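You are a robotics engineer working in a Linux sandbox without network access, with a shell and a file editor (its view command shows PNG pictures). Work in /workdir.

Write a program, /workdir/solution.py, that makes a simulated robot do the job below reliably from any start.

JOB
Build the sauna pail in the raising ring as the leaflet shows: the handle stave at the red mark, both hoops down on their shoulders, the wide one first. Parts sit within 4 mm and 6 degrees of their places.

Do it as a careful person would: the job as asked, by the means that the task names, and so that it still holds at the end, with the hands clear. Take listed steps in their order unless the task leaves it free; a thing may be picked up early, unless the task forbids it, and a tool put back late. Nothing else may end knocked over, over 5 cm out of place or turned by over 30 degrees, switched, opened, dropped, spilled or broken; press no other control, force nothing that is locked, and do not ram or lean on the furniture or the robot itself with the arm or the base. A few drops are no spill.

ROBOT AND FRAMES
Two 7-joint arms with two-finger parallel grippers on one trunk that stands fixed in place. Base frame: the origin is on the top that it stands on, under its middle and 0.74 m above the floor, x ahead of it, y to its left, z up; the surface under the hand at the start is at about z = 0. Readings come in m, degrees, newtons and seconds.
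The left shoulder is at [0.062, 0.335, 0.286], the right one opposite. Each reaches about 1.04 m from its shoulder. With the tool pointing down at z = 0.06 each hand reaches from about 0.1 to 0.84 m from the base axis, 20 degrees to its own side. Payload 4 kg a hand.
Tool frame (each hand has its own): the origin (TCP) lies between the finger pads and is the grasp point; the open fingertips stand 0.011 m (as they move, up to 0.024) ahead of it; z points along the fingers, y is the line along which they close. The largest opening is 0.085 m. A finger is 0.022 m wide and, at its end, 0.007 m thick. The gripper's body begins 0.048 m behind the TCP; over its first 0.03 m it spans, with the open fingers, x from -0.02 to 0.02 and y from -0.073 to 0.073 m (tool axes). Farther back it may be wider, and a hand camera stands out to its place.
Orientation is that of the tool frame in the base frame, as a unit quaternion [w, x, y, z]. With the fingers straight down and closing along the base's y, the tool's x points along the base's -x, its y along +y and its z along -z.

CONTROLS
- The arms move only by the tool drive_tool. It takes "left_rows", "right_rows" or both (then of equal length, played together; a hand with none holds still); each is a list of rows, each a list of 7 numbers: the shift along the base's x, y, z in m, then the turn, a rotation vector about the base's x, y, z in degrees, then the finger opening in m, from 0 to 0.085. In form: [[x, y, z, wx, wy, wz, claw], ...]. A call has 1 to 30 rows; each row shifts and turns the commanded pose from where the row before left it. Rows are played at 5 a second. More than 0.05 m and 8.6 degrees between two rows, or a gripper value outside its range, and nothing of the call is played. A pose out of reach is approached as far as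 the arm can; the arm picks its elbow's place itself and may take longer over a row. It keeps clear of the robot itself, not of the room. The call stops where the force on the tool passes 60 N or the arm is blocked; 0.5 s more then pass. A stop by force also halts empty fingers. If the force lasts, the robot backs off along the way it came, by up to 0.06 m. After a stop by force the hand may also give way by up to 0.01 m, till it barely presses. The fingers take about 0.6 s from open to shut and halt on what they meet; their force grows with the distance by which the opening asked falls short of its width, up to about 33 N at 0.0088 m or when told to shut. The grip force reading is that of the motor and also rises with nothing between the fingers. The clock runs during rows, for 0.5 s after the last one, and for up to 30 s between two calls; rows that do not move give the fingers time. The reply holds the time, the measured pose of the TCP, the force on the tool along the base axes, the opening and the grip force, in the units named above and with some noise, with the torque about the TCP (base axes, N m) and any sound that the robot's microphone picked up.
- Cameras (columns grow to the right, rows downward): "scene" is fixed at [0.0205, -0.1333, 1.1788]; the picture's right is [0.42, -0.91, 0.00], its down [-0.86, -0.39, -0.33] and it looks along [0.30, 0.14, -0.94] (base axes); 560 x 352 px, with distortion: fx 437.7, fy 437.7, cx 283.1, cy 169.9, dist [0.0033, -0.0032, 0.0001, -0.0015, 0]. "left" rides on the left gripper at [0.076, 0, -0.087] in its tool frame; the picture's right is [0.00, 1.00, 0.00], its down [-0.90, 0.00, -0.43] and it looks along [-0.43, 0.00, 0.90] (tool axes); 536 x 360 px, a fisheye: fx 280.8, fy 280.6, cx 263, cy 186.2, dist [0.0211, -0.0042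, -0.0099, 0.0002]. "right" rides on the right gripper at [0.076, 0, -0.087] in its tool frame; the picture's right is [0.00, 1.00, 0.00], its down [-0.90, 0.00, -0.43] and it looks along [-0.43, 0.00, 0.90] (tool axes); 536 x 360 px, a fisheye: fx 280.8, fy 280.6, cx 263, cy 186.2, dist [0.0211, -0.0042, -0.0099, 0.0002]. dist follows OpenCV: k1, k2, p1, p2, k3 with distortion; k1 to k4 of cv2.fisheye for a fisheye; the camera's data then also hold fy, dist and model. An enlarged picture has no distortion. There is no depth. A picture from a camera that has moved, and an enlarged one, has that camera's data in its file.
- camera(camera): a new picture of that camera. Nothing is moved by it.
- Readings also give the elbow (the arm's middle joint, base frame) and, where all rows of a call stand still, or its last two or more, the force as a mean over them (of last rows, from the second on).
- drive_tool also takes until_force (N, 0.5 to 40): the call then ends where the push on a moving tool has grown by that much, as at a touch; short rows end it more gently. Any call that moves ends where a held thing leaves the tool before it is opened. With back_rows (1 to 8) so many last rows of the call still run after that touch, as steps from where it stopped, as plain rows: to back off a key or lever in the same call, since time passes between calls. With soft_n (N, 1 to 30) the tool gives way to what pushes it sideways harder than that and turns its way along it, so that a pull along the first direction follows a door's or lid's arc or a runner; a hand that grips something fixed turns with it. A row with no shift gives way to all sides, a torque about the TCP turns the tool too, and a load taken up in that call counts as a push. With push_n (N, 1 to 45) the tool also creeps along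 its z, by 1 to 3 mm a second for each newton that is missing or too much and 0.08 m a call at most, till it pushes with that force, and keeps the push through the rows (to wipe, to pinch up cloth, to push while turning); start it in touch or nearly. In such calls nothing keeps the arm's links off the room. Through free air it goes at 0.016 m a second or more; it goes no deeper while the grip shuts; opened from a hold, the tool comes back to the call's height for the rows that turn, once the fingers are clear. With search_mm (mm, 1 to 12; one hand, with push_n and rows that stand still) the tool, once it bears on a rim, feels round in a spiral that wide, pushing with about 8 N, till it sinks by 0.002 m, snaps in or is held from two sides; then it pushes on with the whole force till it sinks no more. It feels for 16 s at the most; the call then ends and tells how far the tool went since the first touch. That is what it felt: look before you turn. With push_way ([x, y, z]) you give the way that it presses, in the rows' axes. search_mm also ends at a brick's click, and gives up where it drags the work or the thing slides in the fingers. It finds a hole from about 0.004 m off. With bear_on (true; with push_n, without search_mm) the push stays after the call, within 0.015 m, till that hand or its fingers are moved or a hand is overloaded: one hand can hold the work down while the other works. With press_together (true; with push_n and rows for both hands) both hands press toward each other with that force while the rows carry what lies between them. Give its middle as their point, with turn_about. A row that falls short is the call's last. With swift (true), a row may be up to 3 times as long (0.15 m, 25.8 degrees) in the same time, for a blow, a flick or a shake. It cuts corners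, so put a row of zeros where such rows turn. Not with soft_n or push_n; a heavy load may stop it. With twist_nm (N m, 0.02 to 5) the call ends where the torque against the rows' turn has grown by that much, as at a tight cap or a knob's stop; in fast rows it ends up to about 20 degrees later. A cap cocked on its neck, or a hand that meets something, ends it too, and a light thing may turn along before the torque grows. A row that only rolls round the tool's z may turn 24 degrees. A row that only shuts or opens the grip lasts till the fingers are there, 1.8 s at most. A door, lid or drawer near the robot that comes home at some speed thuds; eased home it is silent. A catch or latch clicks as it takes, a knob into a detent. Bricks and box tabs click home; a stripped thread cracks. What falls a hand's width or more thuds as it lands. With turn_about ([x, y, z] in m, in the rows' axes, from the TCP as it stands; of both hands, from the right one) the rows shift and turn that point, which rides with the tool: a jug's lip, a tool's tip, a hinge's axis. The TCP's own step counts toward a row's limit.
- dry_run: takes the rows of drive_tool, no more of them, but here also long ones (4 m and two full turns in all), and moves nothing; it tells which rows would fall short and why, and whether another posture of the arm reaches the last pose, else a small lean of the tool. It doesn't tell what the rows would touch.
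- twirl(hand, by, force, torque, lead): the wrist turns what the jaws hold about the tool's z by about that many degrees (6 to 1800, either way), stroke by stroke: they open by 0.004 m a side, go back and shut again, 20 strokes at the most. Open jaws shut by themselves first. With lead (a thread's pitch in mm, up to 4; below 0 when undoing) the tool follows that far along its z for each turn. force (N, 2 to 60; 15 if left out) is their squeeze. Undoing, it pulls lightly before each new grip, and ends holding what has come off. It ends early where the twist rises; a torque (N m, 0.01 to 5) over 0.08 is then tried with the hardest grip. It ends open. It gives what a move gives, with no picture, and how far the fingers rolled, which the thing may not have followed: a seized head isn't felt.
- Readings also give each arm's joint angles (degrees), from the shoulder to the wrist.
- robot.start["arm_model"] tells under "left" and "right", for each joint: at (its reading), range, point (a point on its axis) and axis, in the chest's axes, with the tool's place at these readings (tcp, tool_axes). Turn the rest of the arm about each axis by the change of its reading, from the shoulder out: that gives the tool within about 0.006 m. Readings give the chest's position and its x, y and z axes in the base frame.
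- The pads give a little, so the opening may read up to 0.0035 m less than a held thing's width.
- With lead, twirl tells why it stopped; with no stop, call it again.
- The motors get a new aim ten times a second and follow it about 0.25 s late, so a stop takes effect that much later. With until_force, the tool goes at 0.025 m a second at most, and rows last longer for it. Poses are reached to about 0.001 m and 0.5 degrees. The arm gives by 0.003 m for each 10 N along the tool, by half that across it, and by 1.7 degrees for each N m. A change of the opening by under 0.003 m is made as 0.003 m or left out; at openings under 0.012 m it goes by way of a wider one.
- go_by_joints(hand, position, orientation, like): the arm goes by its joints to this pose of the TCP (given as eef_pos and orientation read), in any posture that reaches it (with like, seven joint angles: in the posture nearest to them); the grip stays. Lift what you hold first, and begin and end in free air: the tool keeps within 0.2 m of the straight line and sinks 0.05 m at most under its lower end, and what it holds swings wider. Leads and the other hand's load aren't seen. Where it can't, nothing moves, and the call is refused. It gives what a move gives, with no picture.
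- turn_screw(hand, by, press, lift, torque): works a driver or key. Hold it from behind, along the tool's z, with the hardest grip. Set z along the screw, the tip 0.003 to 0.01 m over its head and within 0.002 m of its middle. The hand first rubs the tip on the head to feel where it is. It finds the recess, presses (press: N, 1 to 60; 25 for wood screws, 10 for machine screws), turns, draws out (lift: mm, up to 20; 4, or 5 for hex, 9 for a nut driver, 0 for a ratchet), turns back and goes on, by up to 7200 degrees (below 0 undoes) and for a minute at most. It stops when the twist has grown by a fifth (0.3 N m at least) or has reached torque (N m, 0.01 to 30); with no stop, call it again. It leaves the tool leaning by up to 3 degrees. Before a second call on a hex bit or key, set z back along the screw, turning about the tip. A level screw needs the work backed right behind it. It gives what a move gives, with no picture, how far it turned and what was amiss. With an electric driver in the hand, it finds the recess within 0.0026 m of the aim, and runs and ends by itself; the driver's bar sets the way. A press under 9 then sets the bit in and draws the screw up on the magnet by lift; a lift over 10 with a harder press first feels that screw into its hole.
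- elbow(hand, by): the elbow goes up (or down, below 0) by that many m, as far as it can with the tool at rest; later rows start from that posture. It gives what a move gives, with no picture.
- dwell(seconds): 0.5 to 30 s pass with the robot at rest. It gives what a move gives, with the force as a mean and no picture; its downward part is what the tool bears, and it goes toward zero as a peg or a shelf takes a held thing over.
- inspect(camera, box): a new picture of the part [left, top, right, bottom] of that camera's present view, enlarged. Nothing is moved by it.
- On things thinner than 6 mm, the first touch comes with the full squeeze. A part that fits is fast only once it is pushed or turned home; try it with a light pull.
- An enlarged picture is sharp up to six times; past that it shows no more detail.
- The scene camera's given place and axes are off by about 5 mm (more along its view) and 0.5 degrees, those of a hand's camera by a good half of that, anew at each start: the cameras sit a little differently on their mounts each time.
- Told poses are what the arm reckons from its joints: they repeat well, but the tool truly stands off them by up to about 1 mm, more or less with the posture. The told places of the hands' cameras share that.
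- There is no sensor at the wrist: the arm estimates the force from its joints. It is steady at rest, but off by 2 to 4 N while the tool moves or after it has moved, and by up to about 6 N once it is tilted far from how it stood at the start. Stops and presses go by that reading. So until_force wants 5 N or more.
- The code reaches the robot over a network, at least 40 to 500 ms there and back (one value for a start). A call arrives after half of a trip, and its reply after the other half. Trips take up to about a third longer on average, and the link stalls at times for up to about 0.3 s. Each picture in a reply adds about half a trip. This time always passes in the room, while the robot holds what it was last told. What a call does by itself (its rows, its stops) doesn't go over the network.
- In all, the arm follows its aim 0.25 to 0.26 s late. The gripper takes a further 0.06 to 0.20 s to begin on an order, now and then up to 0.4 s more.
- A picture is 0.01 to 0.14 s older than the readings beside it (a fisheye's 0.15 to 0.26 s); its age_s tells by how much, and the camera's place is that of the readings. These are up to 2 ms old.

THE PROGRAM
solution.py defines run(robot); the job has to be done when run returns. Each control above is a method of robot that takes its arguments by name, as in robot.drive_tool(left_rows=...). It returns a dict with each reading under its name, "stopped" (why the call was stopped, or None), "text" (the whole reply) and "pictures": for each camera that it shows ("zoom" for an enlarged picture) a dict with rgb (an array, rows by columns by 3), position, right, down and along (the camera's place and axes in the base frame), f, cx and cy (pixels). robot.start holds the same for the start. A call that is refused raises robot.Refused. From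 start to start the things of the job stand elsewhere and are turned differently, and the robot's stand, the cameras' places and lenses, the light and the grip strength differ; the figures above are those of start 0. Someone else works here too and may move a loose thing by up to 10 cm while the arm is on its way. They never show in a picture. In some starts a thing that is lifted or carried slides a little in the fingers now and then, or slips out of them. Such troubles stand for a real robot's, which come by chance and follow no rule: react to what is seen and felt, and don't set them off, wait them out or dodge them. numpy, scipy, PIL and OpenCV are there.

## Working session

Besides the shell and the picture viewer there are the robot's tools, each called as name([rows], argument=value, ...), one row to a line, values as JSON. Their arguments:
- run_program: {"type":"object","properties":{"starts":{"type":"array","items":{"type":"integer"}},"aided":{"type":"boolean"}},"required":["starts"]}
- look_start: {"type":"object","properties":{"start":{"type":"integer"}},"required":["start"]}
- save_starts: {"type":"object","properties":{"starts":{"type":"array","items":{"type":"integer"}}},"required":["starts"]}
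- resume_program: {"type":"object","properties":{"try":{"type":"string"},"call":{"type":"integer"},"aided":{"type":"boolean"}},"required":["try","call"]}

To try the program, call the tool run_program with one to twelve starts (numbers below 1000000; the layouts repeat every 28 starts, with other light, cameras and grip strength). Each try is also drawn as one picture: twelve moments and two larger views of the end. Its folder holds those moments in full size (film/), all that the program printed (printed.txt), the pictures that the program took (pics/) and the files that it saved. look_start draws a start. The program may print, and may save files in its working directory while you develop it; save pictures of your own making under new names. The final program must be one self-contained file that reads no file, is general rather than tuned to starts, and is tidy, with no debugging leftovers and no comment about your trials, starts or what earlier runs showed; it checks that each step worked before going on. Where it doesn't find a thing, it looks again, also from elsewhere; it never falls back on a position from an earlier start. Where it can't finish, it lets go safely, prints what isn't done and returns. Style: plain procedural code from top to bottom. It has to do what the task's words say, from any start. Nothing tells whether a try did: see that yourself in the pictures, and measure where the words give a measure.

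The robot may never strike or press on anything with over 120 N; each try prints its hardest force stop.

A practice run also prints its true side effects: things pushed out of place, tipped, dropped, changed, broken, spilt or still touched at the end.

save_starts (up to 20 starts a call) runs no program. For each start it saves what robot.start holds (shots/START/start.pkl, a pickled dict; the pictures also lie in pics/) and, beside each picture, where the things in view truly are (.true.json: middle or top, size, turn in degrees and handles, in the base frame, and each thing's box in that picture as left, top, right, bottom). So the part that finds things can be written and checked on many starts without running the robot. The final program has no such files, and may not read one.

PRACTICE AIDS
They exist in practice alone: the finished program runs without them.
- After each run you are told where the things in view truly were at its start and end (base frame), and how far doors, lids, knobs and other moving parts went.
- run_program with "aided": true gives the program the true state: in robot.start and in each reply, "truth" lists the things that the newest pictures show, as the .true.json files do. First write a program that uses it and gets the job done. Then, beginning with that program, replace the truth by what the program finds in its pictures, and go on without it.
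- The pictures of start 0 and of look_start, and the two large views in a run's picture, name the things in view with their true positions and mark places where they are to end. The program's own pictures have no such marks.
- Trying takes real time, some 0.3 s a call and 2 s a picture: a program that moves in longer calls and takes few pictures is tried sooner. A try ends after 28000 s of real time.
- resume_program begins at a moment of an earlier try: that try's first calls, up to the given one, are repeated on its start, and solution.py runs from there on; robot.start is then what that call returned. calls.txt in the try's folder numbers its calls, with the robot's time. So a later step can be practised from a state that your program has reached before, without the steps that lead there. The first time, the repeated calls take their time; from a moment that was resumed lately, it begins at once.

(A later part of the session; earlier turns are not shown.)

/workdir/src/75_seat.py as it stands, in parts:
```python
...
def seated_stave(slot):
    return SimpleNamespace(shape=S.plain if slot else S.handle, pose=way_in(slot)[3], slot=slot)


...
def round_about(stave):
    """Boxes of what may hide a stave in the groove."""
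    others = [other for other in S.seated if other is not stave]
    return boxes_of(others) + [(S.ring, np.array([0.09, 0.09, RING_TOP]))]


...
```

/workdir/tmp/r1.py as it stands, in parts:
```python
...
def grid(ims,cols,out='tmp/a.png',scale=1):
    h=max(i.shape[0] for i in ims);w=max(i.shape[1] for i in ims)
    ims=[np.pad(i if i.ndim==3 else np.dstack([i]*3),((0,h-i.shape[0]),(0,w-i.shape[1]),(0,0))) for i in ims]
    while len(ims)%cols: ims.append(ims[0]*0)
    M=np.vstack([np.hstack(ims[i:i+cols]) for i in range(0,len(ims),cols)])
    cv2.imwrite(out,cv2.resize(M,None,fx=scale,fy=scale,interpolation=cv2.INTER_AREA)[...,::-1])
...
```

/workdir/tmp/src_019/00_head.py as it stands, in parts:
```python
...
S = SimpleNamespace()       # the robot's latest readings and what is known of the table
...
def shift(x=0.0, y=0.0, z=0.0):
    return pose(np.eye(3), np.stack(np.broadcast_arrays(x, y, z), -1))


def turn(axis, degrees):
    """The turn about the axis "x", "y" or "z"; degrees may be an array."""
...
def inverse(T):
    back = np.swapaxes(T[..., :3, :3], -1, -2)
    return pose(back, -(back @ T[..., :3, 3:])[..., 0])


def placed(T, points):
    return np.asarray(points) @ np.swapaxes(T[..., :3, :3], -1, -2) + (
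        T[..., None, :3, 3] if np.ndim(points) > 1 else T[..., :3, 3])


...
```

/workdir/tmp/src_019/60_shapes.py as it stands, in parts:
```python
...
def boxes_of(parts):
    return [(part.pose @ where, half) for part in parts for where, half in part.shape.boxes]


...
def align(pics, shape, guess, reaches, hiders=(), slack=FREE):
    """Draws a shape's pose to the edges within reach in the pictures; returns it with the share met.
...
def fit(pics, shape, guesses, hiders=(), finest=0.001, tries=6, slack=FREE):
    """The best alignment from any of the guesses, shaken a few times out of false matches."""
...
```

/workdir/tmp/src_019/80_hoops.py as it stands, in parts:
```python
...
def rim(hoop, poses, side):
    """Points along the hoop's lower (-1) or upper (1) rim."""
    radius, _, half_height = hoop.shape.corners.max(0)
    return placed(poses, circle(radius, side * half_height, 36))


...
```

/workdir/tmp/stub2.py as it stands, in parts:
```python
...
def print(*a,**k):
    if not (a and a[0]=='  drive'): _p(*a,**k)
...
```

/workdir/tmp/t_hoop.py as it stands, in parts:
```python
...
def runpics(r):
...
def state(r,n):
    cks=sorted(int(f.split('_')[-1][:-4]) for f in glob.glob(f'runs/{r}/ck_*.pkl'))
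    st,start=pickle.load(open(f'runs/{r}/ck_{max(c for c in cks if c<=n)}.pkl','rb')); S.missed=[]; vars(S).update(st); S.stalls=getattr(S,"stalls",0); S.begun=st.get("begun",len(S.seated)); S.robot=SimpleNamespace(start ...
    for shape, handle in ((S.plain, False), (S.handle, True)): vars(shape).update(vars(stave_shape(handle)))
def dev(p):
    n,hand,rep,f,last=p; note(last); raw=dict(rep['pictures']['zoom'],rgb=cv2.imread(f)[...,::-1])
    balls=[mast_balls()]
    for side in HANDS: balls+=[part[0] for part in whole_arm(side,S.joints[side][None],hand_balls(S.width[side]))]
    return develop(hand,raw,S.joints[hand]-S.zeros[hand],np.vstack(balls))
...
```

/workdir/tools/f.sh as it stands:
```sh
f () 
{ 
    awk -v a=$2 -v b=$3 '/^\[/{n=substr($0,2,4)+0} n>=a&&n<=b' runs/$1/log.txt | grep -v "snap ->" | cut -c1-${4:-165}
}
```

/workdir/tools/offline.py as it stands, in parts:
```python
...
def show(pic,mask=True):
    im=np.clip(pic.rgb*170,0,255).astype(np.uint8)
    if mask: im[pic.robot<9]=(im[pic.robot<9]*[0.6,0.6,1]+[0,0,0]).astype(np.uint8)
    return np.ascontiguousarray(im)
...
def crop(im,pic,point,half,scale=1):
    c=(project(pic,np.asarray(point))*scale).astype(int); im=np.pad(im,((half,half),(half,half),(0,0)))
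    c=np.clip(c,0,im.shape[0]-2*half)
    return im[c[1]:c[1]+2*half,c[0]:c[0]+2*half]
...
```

View /workdir/tmp/a.png

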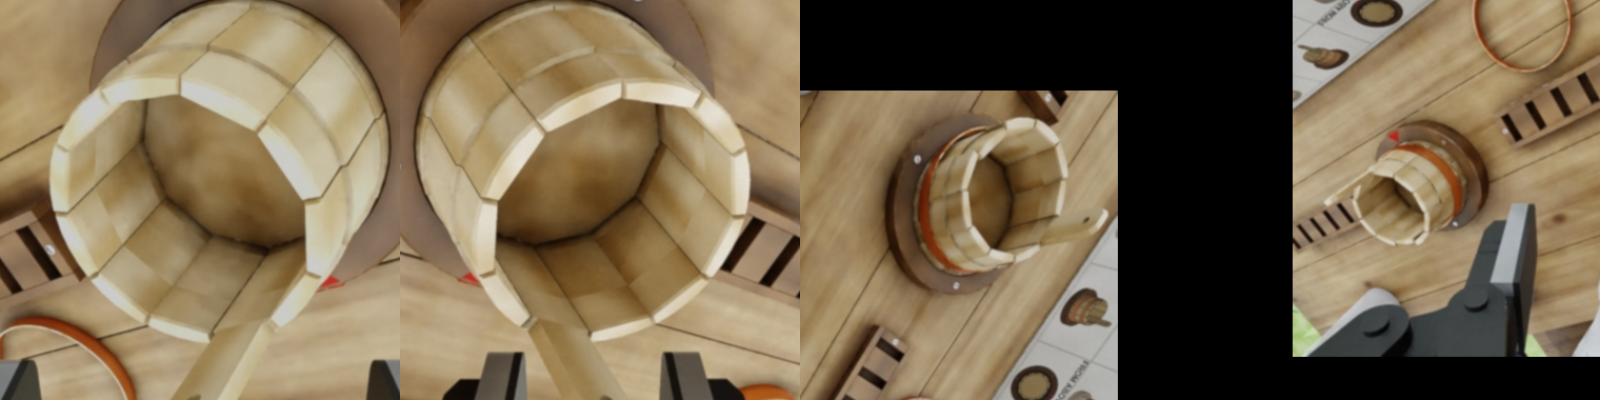

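```bash
cd /workdir; . tools/f.sh; f 019_start78 638 657 130 | grep drive; cat > tmp/t_78.py <<'E'
exec(open('tmp/t_hoop.py').read())
r='019_start78'; P=runpics(r); state(r,449); ims=[]
for n in (449,638,650,662,695,734,814):
    two=[q for q in P if q[0]<=n][-2:]; pics=[dev(p) for p in two]
    hoop=S.hoops[0]; nom=S.ring@shift(z=0.053)
    S.seated=staves=[seated_stave(k) for k in range(11)]
    T,s=fit(pics,hoop.shape,[nom,nom@turn('x',4),nom@turn('x',-4)],boxes_of(staves)+[(S.ring,np.array([0.045,0.045,0.125]))],tries=12)
    print(n,round(s,2),T[:3,3],T[:3,2],np.degrees(np.arccos(T[2,2])).round(1), rim(hoop,T,-1)[:,2].min().round(4), rim(hoop,T,-1)[:,2].max().round(4))
    out=[]
    for s in S.seated:
        T,sh=align(pics,s.shape.crown,s.pose,(0.005,0.004,0.003,0.002,0.0015,0.001),round_about(s),(0.003,0.003,0.001,0.1,0.1,0.1))
        top=placed(inverse(s.pose),placed(T,[0,0,0.0575]))-[0,0,0.0575]
        out.append('%d:%.1f(%.2f)'%(s.slot,top[0]*1000,sh))
    print('   ',*out)
    if n in (449,814): ims+=[cv2.resize(crop(show(p,False),p,placed(S.ring,[0,0,0.085]),215),(600,600)) for p in pics]
grid(ims,2)
E
OMP_NUM_THREADS=1 python3 tmp/t_78.py
```

```text
[ 640 2534.8]   drive r [0. 0. 0.] [0. 0. 0.] claw 0.0  F [1.7, 1.5, -1.4] w 0.0 
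[ 641 2536.2]   drive r [  -0.     0.  -139.9] [0.2 0.  0.1] claw 0.0 {'until_force': 15} F [0.9, 2.2, -0.7] w 0.0 
[ 642 2542.6]   drive r [  0.8  -1.3 -30. ] [0. 0. 0.] claw 0.0 {'until_force': 12} F [0.0, 0.9, -1.4] w 0.0 
[ 643 2545.3]   drive r [ -0.6   1.  145.8] [-0.2 -0.2 -0. ] claw 0.0 {'until_force': 25} F [0.3, 0.8, -1.3] w 0.0 
[ 644 2552.2]   drive r [-0.1  0.2 24.3] [-0. -0. -0.] claw 0.0 {'until_force': 25} F [0.4, 0.5, -0.7] w 0.0 
[ 652 2611.4]   drive r [0. 0. 0.] [0. 0. 0.] claw 0.0  F [0.7, 0.2, -0.2] w 0.0 
[ 653 2612.5]   drive r [  -0.    -0.4 -140.2] [-0.  -0.3 -0.1] claw 0.0 {'until_force': 15} F [0.0, 0.5, -0.6] w 0.0 
[ 654 2619.0]   drive r [  0.8  -1.3 -30. ] [0. 0. 0.] claw 0.0 {'until_force': 12} F [0.4, 1.4, -1.6] w 0.0 
[ 655 2621.9]   drive r [ -0.9   1.2 148.6] [ 0.1  0.3 -0.1] claw 0.0 {'until_force': 25} F [0.0, 1.2, -1.3] w 0.0 
[ 656 2628.7]   drive r [-0.1  0.2 19.8] [ 0.  0. -0.] claw 0.0 {'until_force': 25} F [1.5, 1.2, -0.8] w 0.0 
449 0.78 [ 0.2703 -0.0077  0.0523] [-0.0097  0.0601  0.9981] 3.5 0.0367 0.0461
    0:-0.1(0.24) 1:-1.4(0.43) 2:2.2(0.52) 3:3.9(0.58) 4:2.5(0.52) 5:-3.2(0.45) 6:2.6(0.47) 7:0.8(0.50) 8:-2.0(0.53) 9:-1.4(0.50) 10:1.3(0.46)
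638 0.78 [ 0.2701 -0.0077  0.0522] [-0.0086  0.058   0.9983] 3.4 0.0367 0.0457
    0:-0.3(0.27) 1:-1.7(0.44) 2:1.8(0.49) 3:3.5(0.55) 4:2.2(0.54) 5:-3.2(0.45) 6:2.5(0.40) 7:1.1(0.47) 8:-1.6(0.51) 9:-0.9(0.48) 10:1.6(0.49)
650 0.8 [ 0.2703 -0.0076  0.0526] [-0.0102  0.0618  0.998 ] 3.6 0.0368 0.0465
    0:0.1(0.49) 1:-1.4(0.44) 2:2.3(0.51) 3:3.9(0.57) 4:2.4(0.53) 5:-3.3(0.41) 6:2.5(0.43) 7:0.8(0.50) 8:-2.0(0.53) 9:-1.4(0.49) 10:1.3(0.50)
662 0.78 [ 0.2701 -0.0076  0.0523] [-0.0093  0.0597  0.9982] 3.5 0.0367 0.046
    0:0.2(0.49) 1:-1.4(0.44) 2:2.2(0.48) 3:3.9(0.57) 4:2.5(0.54) 5:-3.3(0.48) 6:2.4(0.41) 7:0.8(0.47) 8:-2.0(0.53) 9:-1.3(0.51) 10:1.5(0.51)
695 0.76 [ 0.27   -0.0076  0.0524] [-0.0099  0.0582  0.9983] 3.4 0.0368 0.0459
    0:0.0(0.50) 1:-1.6(0.42) 2:1.9(0.47) 3:3.8(0.57) 4:2.5(0.57) 5:-3.1(0.47) 6:2.5(0.39) 7:1.0(0.49) 8:-1.8(0.52) 9:-1.2(0.50) 10:1.5(0.49)
734 0.81 [ 0.2703 -0.0076  0.0525] [-0.0106  0.0611  0.9981] 3.6 0.0367 0.0463
    0:0.2(0.47) 1:-1.4(0.44) 2:2.3(0.52) 3:3.9(0.58) 4:2.5(0.53) 5:-3.1(0.41) 6:2.4(0.45) 7:0.7(0.49) 8:-2.0(0.54) 9:-1.4(0.50) 10:1.4(0.50)
814 0.79 [ 0.2701 -0.0077  0.0524] [-0.0093  0.0586  0.9982] 3.4 0.0369 0.046
    0:-0.3(0.27) 1:-1.6(0.42) 2:2.0(0.48) 3:3.7(0.57) 4:2.4(0.56) 5:-3.2(0.49) 6:2.6(0.40) 7:1.0(0.48) 8:-1.8(0.52) 9:-1.2(0.50) 10:1.4(0.49)
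```

View /workdir/tmp/a.png

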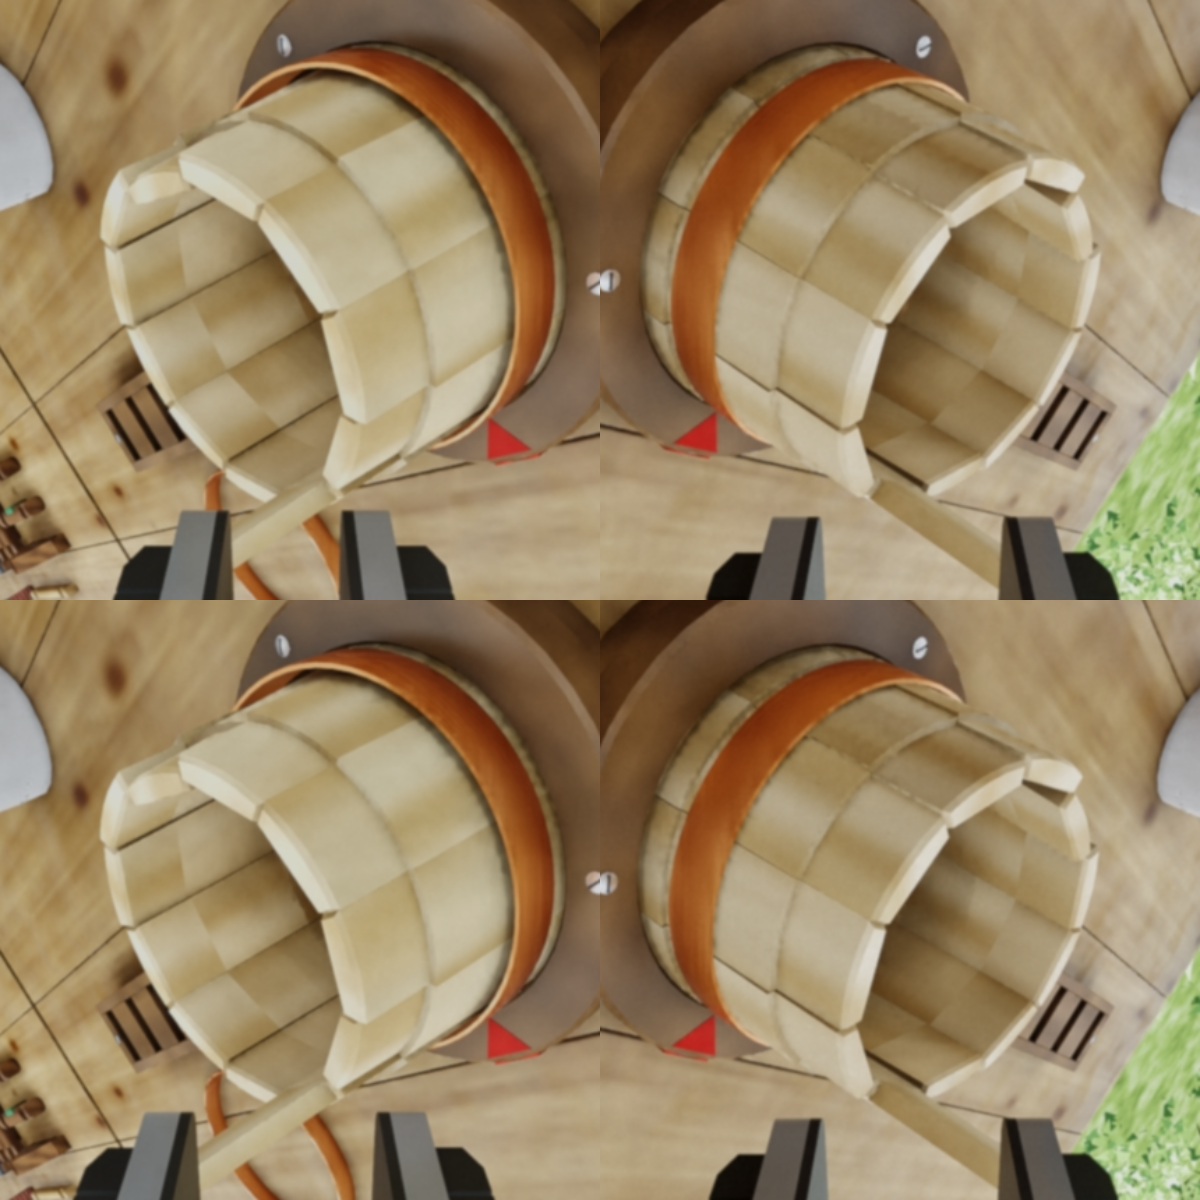

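```bash
cd /workdir; grep -n "" runs/019_start78/calls.txt | sed -n '1,3p;436,452p' | cut -c1-170; ls runs/019_start78/ck_* | tr '\n' ' '; grep -c REFUSED runs/019_start78/log.txt
```

```text
1:1 4.9 s go_by_joints
2:2 8.1 s go_by_joints
3:3 8.6 s inspect
436:436 1375.2 s drive_tool
437:437 1376.7 s drive_tool
438:438 1377.8 s drive_tool
439:439 1379.1 s drive_tool
440:440 1380.4 s drive_tool
441:441 1382.9 s drive_tool
442:442 1388.8 s go_by_joints
443:443 1392.7 s go_by_joints
444:444 1393.2 s inspect
445:445 1407.1 s go_by_joints
446:446 1419.9 s go_by_joints
447:447 1420.4 s inspect
448:448 1422.2 s drive_tool
449:449 1435.0 s go_by_joints
450:450 1442.8 s go_by_joints
451:451 1443.3 s inspect
452:452 1447.9 s go_by_joints
runs/019_start78/ck_102.pkl runs/019_start78/ck_129.pkl runs/019_start78/ck_155.pkl runs/019_start78/ck_180.pkl runs/019_start78/ck_205.pkl runs/019_start78/ck_246.pkl runs/019_start78/ck_283.pkl runs/019_start78/ck_325.pkl runs/019_start78/ck_35.pkl runs/019_start78/ck_361.pkl runs/019_start78/ck_401.pkl runs/019_start78/ck_464.pkl runs/019_start78/ck_484.pkl runs/019_start78/ck_504.pkl runs/019_start78/ck_524.pkl runs/019_start78/ck_544.pkl runs/019_start78/ck_564.pkl runs/019_start78/ck_584.pkl runs/019_start78/ck_605.pkl runs/019_start78/ck_632.pkl runs/019_start78/ck_677.pkl runs/019_start78/ck_710.pkl runs/019_start78/ck_75.pkl runs/019_start78/ck_755.pkl runs/019_start78/ck_775.pkl runs/019_start78/ck_808.pkl runs/019_start78/ck_828.pkl 2
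```

```bash
cd /workdir && cat src/80_hoops.py && cat tmp/t_78.py
```

```text
# ---------------------------------------------------------------- putting the hoops on

def wall_holds(hoop):
    """Holds that pinch a hoop's wall from its upper side, and their costs."""
    radius, _, half_height = hoop.shape.corners.max(0)
    angle, roll, flip = combinations(np.arange(0, 360, 15), [0, 20, -20, 45, -45], [90, -90])
    bare = 0.007 + 0.007 * np.sin(np.radians(np.abs(roll)))
    holds = (turn("z", angle) @ shift(radius - 0.0013, 0, bare - half_height) @ turn("x", 180 + roll)
             @ turn("z", flip) @ shift(z=-finger_reach(0.002)))
    down = (hoop.pose @ holds)[:, 2, 2]
    return holds[down < -0.3], (2.5 * (1 + down) + np.abs(roll) / 10)[down < -0.3]


def take_hoop(hoop):
    """Measures a hoop from close by and lifts it by its wall; returns the hand that holds it."""
    hand = HANDS[int(hoop.pose[1, 3] < 0)]
    park(OTHER[hand])
    hiders = not_staves() + boxes_of(S.loose)
    pics = close_views(hand, placed(hoop.pose, hoop.shape.balls[:, :3]), hoop.pose[:3, 2], hiders)
    hoop.pose, share = fit(pics, hoop.shape, [hoop.pose], hiders)
    if share < 0.3:
        raise Setback("a hoop is not where it was seen")
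    holds, costs = wall_holds(hoop)
    for hand in (hand, OTHER[hand]):
        plan = plan_take(hoop, hand, holds, np.full(len(holds), PINCH_OPENING), costs, 0.002)
        if plan:
            take(hoop, plan, pics)
            check_grip(hand, watch(hand, hoop.grip[None]), hoop.grip[None])
            return hand
    raise Setback("a hoop cannot be taken as it lies")


def way_over(hoop, angles):
    """Tool poses (n, 6, 4, 4) that put the hoop on, with the hand at these angles from the red mark.

    The hoop passes well outside of the handle, comes down tilted, hooks its far side behind the
    staves, and then sinks its near side till the fingers stand just over the staves' tops."""
    radius, _, half_height = hoop.shape.corners.max(0)
    tips = placed(inverse(hoop.grip), [(x, 0, finger_reach(0.002)) for x in (-0.011, 0.011)])
    bare = tips[:, 2].min() + half_height
    if bare < 0.002:
        raise Setback("the fingers cover too much of the hoop to put it on")
    pinched_at = np.degrees(np.arctan2(tips[:, 1].mean(), tips[:, 0].mean()))
    hold = shift(-radius, 0, half_height) @ turn("z", -pinched_at) @ inverse(hoop.grip)
    near_side = shift(radius + np.array([-0.002, -0.002, -0.002, -0.003, 0.0012, 0.0012]), 0,
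                      PAIL_TOP + np.array([0.15, 0.045, 0.025, 0.005, 0.002, 0.0005 - bare]))
    berth = shift([0.013, 0.013, 0, 0, 0, 0])
    return S.ring @ berth @ turn("z", angles)[:, None] @ near_side @ turn("y", [-6, -6, -6, -6, -6, -3]) @ hold


def bring_over(hand):
    """Brings the held hoop over the pail, measures there how it is held, and returns its way down."""
    hoop, angles = S.held[hand], np.arange(0.0, 360.0, 15.0)
    handle = boxes_of([stave for stave in S.seated if stave.slot == 0])
    for _ in range(3):
        tools = way_over(hoop, angles)
        gaps = tool_gaps(tools[:, -1], np.full(len(tools), PINCH_OPENING), handle + S.leaflet)
        park(OTHER[hand])
        best = choose(hand, tools, 100 * np.maximum(0, 0.04 - gaps), hand_balls(PINCH_OPENING), clutter(),
                      standing_arm(OTHER[hand]), 0.1)
        if best is None:
            break
        travel(hand, best[1][0])
        check_grip(hand, watch(hand, hoop.grip[None]), hoop.grip[None])
        tools = way_over(hoop, angles[best[:1],])[0]
        if apart(S.tool[hand], tools[0])[1] < 10:
            return tools
    raise Setback("the hoop cannot go on as it is held")


def slip_over(hand):
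    """Lowers the held hoop over the handle and the staves' tops, and lets it slide down them."""
    for _ in range(3):
        tools = bring_over(hand)
        for goal in tools:
            if drive(hand, goal, 0.005, until_force=7):
                break
        if S.width[hand] < EMPTY or S.tool[hand][2, 3] < tools[-1, 2, 3] + 0.003:
            let_go(hand, 0.016)
            rise(hand)
            return
        feel_to(hand, shift(z=tools[0, 2, 3] - S.tool[hand][2, 3]) @ S.tool[hand])
    raise Setback("the hoop does not go over the staves")


def rim(hoop, poses, side):
    """Points along the hoop's lower (-1) or upper (1) rim."""
    radius, _, half_height = hoop.shape.corners.max(0)
    return placed(poses, circle(radius, side * half_height, 36))


def find_on_pail(hoop, shoulder):
    """How the hoop hangs on the pail, where it shows as a copper-red band on the pale staves; or None."""
    radius, _, half_height = hoop.shape.corners.max(0)
    lift, tilt, side = combinations(np.arange(-0.0015, 0.09, 0.0015), [0, 1, 2, 4, 7, 10, 13, 16, 20],
                                    np.arange(0, 360, 20))
    poses = S.ring @ turn("z", side) @ shift(z=shoulder + half_height + lift) @ turn("y", tilt)
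    heights = rim(hoop, poses, -1)[..., 2]
    poses = poses[(heights.min(1) > shoulder - 0.002) & (heights.max(1) < PAIL_TOP + 0.006)]
    scores = 0.0
    for pic in pail_views(55):
        red = np.log((pic.rgb[..., 0] + 0.02) / (pic.rgb[..., 1] + 0.02))
        red = np.clip((red - np.median(red)) / 0.3, 0, 1)
        points = placed(poses, circle(radius, 0, 36))
        front = (unit(points - poses[:, None, :3, 3]) * unit(pic.eye[:3, 3] - points)).sum(-1) > 0.25
        shown = front & in_view(pic, points)
        for z, weight in ((-half_height - 0.002, -1), (0.002 - half_height, 1),
                          (half_height - 0.001, 1), (half_height + 0.004, -1)):
            colours = sample(red, project(pic, placed(poses, circle(radius, z, 36))))
            scores = scores + weight * (colours * shown).sum(1) / (4 * shown.sum(1) + 4)
    return poses[scores.argmax()] if scores.max() > 0.4 else None


def press_hoop(hoop):
    """Presses the highest side of a hoop that has stuck on the staves down with shut fingers."""
    top = rim(hoop, hoop.pose, 1)
    point, tilt = (k.astype(int) for k in combinations(np.argsort(-top[:, 2])[:7], [12, 20, 30]))
    outward = np.degrees(np.arctan2(*(top[point] - S.ring[:3, 3]).T[1::-1]))
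    touch = (shift(*top[point].T) @ turn("z", outward) @ turn("y", tilt) @ turn("x", 180)
             @ shift(0.0095, 0, -finger_reach(0)))
    sequences = shift(z=[0.15, 0.01]) @ touch[:, None]
    gaps = box_gap(moved_balls(sequences[:, 1], hand_balls(0)[hand_balls(0)[:, 3] > 0.01]), clutter(hoop))
    costs = tilt / 20 + 300 * (top[:, 2].max() - top[point, 2]) + 1000 * np.maximum(0, 0.004 - gaps)
    plans = [(choose(hand, sequences, costs, hand_balls(0), clutter(), parked_arm(OTHER[hand]), 0.1), hand)
             for hand in HANDS]
    best, hand = min(plans, key=lambda plan: plan[0][2] if plan[0] else np.inf)
    if best is None:
        raise Setback("no hand gets to the hoop to press it down")
    park(OTHER[hand])
    travel(hand, best[1][0])
    set_fingers(hand, 0.0)
    feel_to(hand, sequences[best[0], 1])
    down = unit([np.cos(np.radians(outward[best[0]])), np.sin(np.radians(outward[best[0]])), -20])
    drive(hand, shift(*0.03 * down) @ S.tool[hand], 0.003, until_force=12)
    feel_to(hand, sequences[best[0], 0], 25)


def add_hoop():
    """Puts the next hoop on, and helps it down if it hangs on the staves' tops or sticks below them."""
    hoop, shoulder = S.hoops[S.hoops_on], GROOVE_FLOOR + SHOULDERS[S.hoops_on]
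    hanging = find_on_pail(hoop, shoulder) if S.stalls or hoop.pose is None else None
    if hanging is None:
        if hoop.pose is None:
            raise Setback("the next hoop is neither on the table nor on the pail")
        if S.hoops_on == 0:
            check_pail()
        if next_slot() is not None:
            raise Setback("a stave does not stand in its place")
        slip_over(take_hoop(hoop))
        hanging = find_on_pail(hoop, shoulder)
    for _ in range(4):
        if hanging is None:
            raise Setback("the hoop has not stayed on the pail")
        hoop.pose, highest = hanging, rim(hoop, hanging, -1)[:, 2].max()
        if highest < shoulder + 0.003:
            S.hoops_on += 1
            return
        if highest > PAIL_TOP - 0.004:
            slip_over(take_hoop(hoop))
        else:
            press_hoop(hoop)
        hanging = find_on_pail(hoop, shoulder)
    raise Setback("a hoop does not go down onto its shoulder")


exec(open('tmp/t_hoop.py').read())
r='019_start78'; P=runpics(r); state(r,449); ims=[]
for n in (449,638,650,662,695,734,814):
    two=[q for q in P if q[0]<=n][-2:]; pics=[dev(p) for p in two]
    hoop=S.hoops[0]; nom=S.ring@shift(z=0.053)
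    S.seated=staves=[seated_stave(k) for k in range(11)]
    T,s=fit(pics,hoop.shape,[nom,nom@turn('x',4),nom@turn('x',-4)],boxes_of(staves)+[(S.ring,np.array([0.045,0.045,0.125]))],tries=12)
    print(n,round(s,2),T[:3,3],T[:3,2],np.degrees(np.arccos(T[2,2])).round(1), rim(hoop,T,-1)[:,2].min().round(4), rim(hoop,T,-1)[:,2].max().round(4))
    out=[]
    for s in S.seated:
        T,sh=align(pics,s.shape.crown,s.pose,(0.005,0.004,0.003,0.002,0.0015,0.001),round_about(s),(0.003,0.003,0.001,0.1,0.1,0.1))
        top=placed(inverse(s.pose),placed(T,[0,0,0.0575]))-[0,0,0.0575]
        out.append('%d:%.1f(%.2f)'%(s.slot,top[0]*1000,sh))
    print('   ',*out)
    if n in (449,814): ims+=[cv2.resize(crop(show(p,False),p,placed(S.ring,[0,0,0.085]),215),(600,600)) for p in pics]
grid(ims,2)
```

```bash
cd /workdir && cat src/90_run.py && cat tmp/t_hoop.py && cat src/00_head.py
```

```text
# ---------------------------------------------------------------- the job

def begin(robot):
    S.robot, S.random = robot, np.random.default_rng(0)
    S.arms = {hand: arm_model(hand) for hand in HANDS}
    S.zeros = {hand: np.zeros(7) for hand in HANDS}
    S.mount_error = {hand: np.eye(4) for hand in HANDS}
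    S.claw, S.held = dict.fromkeys(HANDS, OPEN), dict.fromkeys(HANDS)
    S.tool, S.joints, S.width, S.mount, S.parked, S.racks = {}, {}, {}, {}, {}, {}
    note(robot.start)
    for hand in HANDS:
        tool = pose(np.transpose(robot.start["arm_model"][hand]["tool_axes"]), robot.start[hand + "_eef_pos"])
        S.mount[hand] = inverse(tool) @ camera_pose(robot.start["pictures"][hand])
    S.plain, S.handle = stave_shape(False), stave_shape(True)
    S.hoops = [SimpleNamespace(shape=hoop_shape(*size), pose=None) for size in ((0.0772, 0.022), (0.0721, 0.014))]
    S.loose, S.seated, S.leaflet, S.ring_pics, S.missed = [], [], [], [], []
    S.begun = S.hoops_on = S.surveys = S.stalls = 0
    S.stock_taken = False


def free_hands():
    """Gets both hands up and empty, laying down what they hold."""
    for hand in HANDS:
        if S.held[hand] is not None:
            set_fingers(hand, 0.0)
        if S.width[hand] < EMPTY:
            S.held[hand] = None
        if S.held[hand] is None and S.width[hand] < 0.02:
            set_fingers(hand, PINCH_OPENING)
        rise(hand)
    for hand in HANDS:
        if S.held[hand] is not None:
            put_down(hand)


def take_stock():
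    """Frees the hands and finds out how everything stands."""
    free_hands()
    if not S.ring_pics:
        find_ring()
    S.loose = check_pail() if next_slot() is not None else []
    survey()
    S.stock_taken = True


def work():
    """Does the next thing: a hoop that has fallen against the staves is cleared off before they are mended."""
    if not S.stock_taken:
        take_stock()
    fallen = [hoop for hoop in S.hoops if hoop.pose is not None and apart(hoop.pose, S.ring)[0] < 0.18]
    if next_slot() is None:
        add_hoop()
    elif fallen:
        put_down(take_hoop(fallen[0]))
        S.stock_taken = False
    else:
        add_stave()


def succeeds(step, *arguments):
    """Runs a step; returns whether it went without a setback."""
    try:
        step(*arguments)
    except (Setback, S.robot.Refused, ValueError) as setback:
        print("Setback:", setback)
        return False
    return True


def build():
    """Works on until the pail is built, or until too many rounds in a row have brought it no further."""
    for _ in range(ROUNDS):
        if S.hoops_on == 2 or S.stalls == PATIENCE:
            break
        done = len(S.seated) + S.hoops_on
        if not succeeds(work):
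            S.stock_taken = False
        S.stalls = 0 if len(S.seated) + S.hoops_on > done else S.stalls + 1


def withdraw():
    """Lets go of whatever is still held, low over the table, and takes the arms out of the way."""
    succeeds(free_hands)
    for hand in HANDS:
        if S.held[hand] is not None:
            drive(hand, shift(z=-S.tool[hand][2, 3]) @ S.tool[hand], 0.005, until_force=7)
            set_fingers(hand, OPEN)
            S.held[hand] = None
            rise(hand)
    for hand in HANDS:
        succeeds(park, hand)


def run(robot):
    begin(robot)
    build()
    withdraw()
    missing = [f"{STAVES - len(S.seated)} of the staves"] * (len(S.seated) < STAVES)
    missing += ["the wide hoop", "the narrow hoop"][S.hoops_on:]
    print("Not in place: " + ", ".join(missing) if missing else "The pail is built.")
exec(open('tools/offline.py').read())
def runpics(r):
    C=pickle.load(open(f'runs/{r}/calls.pkl','rb')); files=sorted(glob.glob(f'runs/{r}/pics/*_zoom.png'),key=lambda f:int(f.split('/')[-1].split('_')[0]))
    old=int(r[:3])<10; n=0; out=[]; k=0; last=C[0][2]
    for name,kw,rep in C[1:]:
        if isinstance(rep,str): n+=not old; continue
        n+=1
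        if name=='inspect': out.append((n,kw['camera'],rep,files[k],last)); k+=1
        else: last=rep
    return out
def state(r,n):
    cks=sorted(int(f.split('_')[-1][:-4]) for f in glob.glob(f'runs/{r}/ck_*.pkl'))
    st,start=pickle.load(open(f'runs/{r}/ck_{max(c for c in cks if c<=n)}.pkl','rb')); S.missed=[]; vars(S).update(st); S.stalls=getattr(S,"stalls",0); S.begun=st.get("begun",len(S.seated)); S.robot=SimpleNamespace(start=start)
    for shape, handle in ((S.plain, False), (S.handle, True)): vars(shape).update(vars(stave_shape(handle)))
def dev(p):
    n,hand,rep,f,last=p; note(last); raw=dict(rep['pictures']['zoom'],rgb=cv2.imread(f)[...,::-1])
    balls=[mast_balls()]
    for side in HANDS: balls+=[part[0] for part in whole_arm(side,S.joints[side][None],hand_balls(S.width[side]))]
    return develop(hand,raw,S.joints[hand]-S.zeros[hand],np.vstack(balls))
if __name__=='__main__' and sys.argv[0].endswith('t_hoop.py'):
  log=print
  for r in ('009_start0','009_start9'):
    P=runpics(r); state(r,P[-1][0]); pics=[dev(p) for p in P[-2:]]
    for use in (pics[:1],):
      pail_views=lambda t:use*2
      for k in (0,1):
        t0=time.time()
        try: T=find_on_pail(S.hoops[k],GROOVE_FLOOR+SHOULDERS[k]); print(r,k,T[2,3],np.degrees(np.arccos(T[2,2])),rim(S.hoops[k],T,-1)[:,2].max(),time.time()-t0)
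        except Setback as e: print(e)
    P=[p for p in P if p[0]>0]; pics=[dev(p) for p in P[-9:-7]]
"""Builds the sauna pail in the raising ring.

The hand cameras find the ring, the staves and the hoops. A standing stave is taken by its top;
a lying one is lifted by its edges and passed to the other hand. The staves go into the groove
one after another, starting with the handle stave at the red mark; then the hoops are put on.
All lengths are in metres, and poses are 4 x 4 matrices in the base frame.
"""
import time
from types import SimpleNamespace

import cv2
import numpy as np
from scipy import ndimage
from scipy.optimize import least_squares
from scipy.spatial import ConvexHull
from scipy.spatial.transform import Rotation

HANDS = ("left", "right")
OTHER = {"left": "right", "right": "left"}
SIDE = {"left": 1, "right": -1}
OPEN = 0.085
PATIENCE = 16               # rounds in a row that may pass without one more part in place
ROUNDS = 100                # of work, at the most
EMPTY = 0.0015              # shut fingers that read less than this hold nothing

STAVES = 11
SECTOR = 360.0 / STAVES
LEAN = 4.0                  # of a stave's inner face towards the pail's axis, degrees
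HALF_LENGTH = 0.0575        # from a stave's origin to its foot
STAVE_RADIUS = 0.0668       # from the pail's axis to a stave's origin
GROOVE_FLOOR = 0.012
PAIL_TOP = GROOVE_FLOOR + 2 * HALF_LENGTH
SHOULDERS = (0.030, 0.084)  # above a stave's foot
RING_TOP = 0.032
RING_OUTER = 0.101
RACK_FLOOR = 0.008
RACK_TOP = 0.026
HOOP_WALL = 0.0018
RAIL_TOP = 0.28

S = SimpleNamespace()       # the robot's latest readings and what is known of the table


class Setback(Exception):
    """A step did not work out."""


class NoWay(Setback):
    """An arm cannot get to where it is wanted."""


# ---------------------------------------------------------------- poses

def unit(v):
    v = np.asarray(v, float)
    return v / np.maximum(np.linalg.norm(v, axis=-1, keepdims=True), 1e-12)


def combinations(*choices):
    """Every combination of the choices, as one row for each of them."""
    return np.array(np.meshgrid(*choices, indexing="ij"), float).reshape(len(choices), -1)


def pose(rotation, position):
    rotation, position = np.asarray(rotation, float), np.asarray(position, float)
    T = np.zeros(np.broadcast_shapes(rotation.shape[:-2], position.shape[:-1]) + (4, 4))
    T[..., :3, :3], T[..., :3, 3], T[..., 3, 3] = rotation, position, 1.0
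    return T


def shift(x=0.0, y=0.0, z=0.0):
    return pose(np.eye(3), np.stack(np.broadcast_arrays(x, y, z), -1))


def turn(axis, degrees):
    """The turn about the axis "x", "y" or "z"; degrees may be an array."""
    angle = np.radians(degrees)
    i, j = {"x": (1, 2), "y": (2, 0), "z": (0, 1)}[axis]
    T = np.tile(np.eye(4), np.shape(angle) + (1, 1))
    T[..., i, i] = T[..., j, j] = np.cos(angle)
    T[..., j, i], T[..., i, j] = np.sin(angle), -np.sin(angle)
    return T


def nudge(six):
    """The pose for a shift and a rotation vector in radians."""
    return pose(Rotation.from_rotvec(six[..., 3:]).as_matrix(), six[..., :3])


def inverse(T):
    back = np.swapaxes(T[..., :3, :3], -1, -2)
    return pose(back, -(back @ T[..., :3, 3:])[..., 0])


def placed(T, points):
    return np.asarray(points) @ np.swapaxes(T[..., :3, :3], -1, -2) + (
        T[..., None, :3, 3] if np.ndim(points) > 1 else T[..., :3, 3])


def facing(z, x, position):
    """The pose with this z axis and its x axis as near to x as can be."""
    z = unit(z)
    y = unit(np.cross(z, x))
    return pose(np.stack([np.cross(y, z), y, z], -1), position)


def heading(T):
    """Where a pose's x axis points, in degrees about the vertical."""
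    return np.degrees(np.arctan2(T[..., 1, 0], T[..., 0, 0]))


def difference(start, goal):
    """Shift and rotation vector (radians) from one pose to another, along the base's axes."""
    spin = goal[..., :3, :3] @ np.swapaxes(start[..., :3, :3], -1, -2)
    return np.concatenate([goal[..., :3, 3] - start[..., :3, 3],
                           Rotation.from_matrix(spin).as_rotvec()], -1)


def apart(a, b):
    """Distance and angle in degrees between two poses."""
    d = difference(a, b)
    return np.linalg.norm(d[..., :3], axis=-1), np.degrees(np.linalg.norm(d[..., 3:], axis=-1))


SEATED = shift(STAVE_RADIUS, 0, HALF_LENGTH) @ turn("y", -LEAN)
TURNED_OVER = np.array([np.eye(4), turn("z", 180), turn("x", 180), turn("y", 180)])
```

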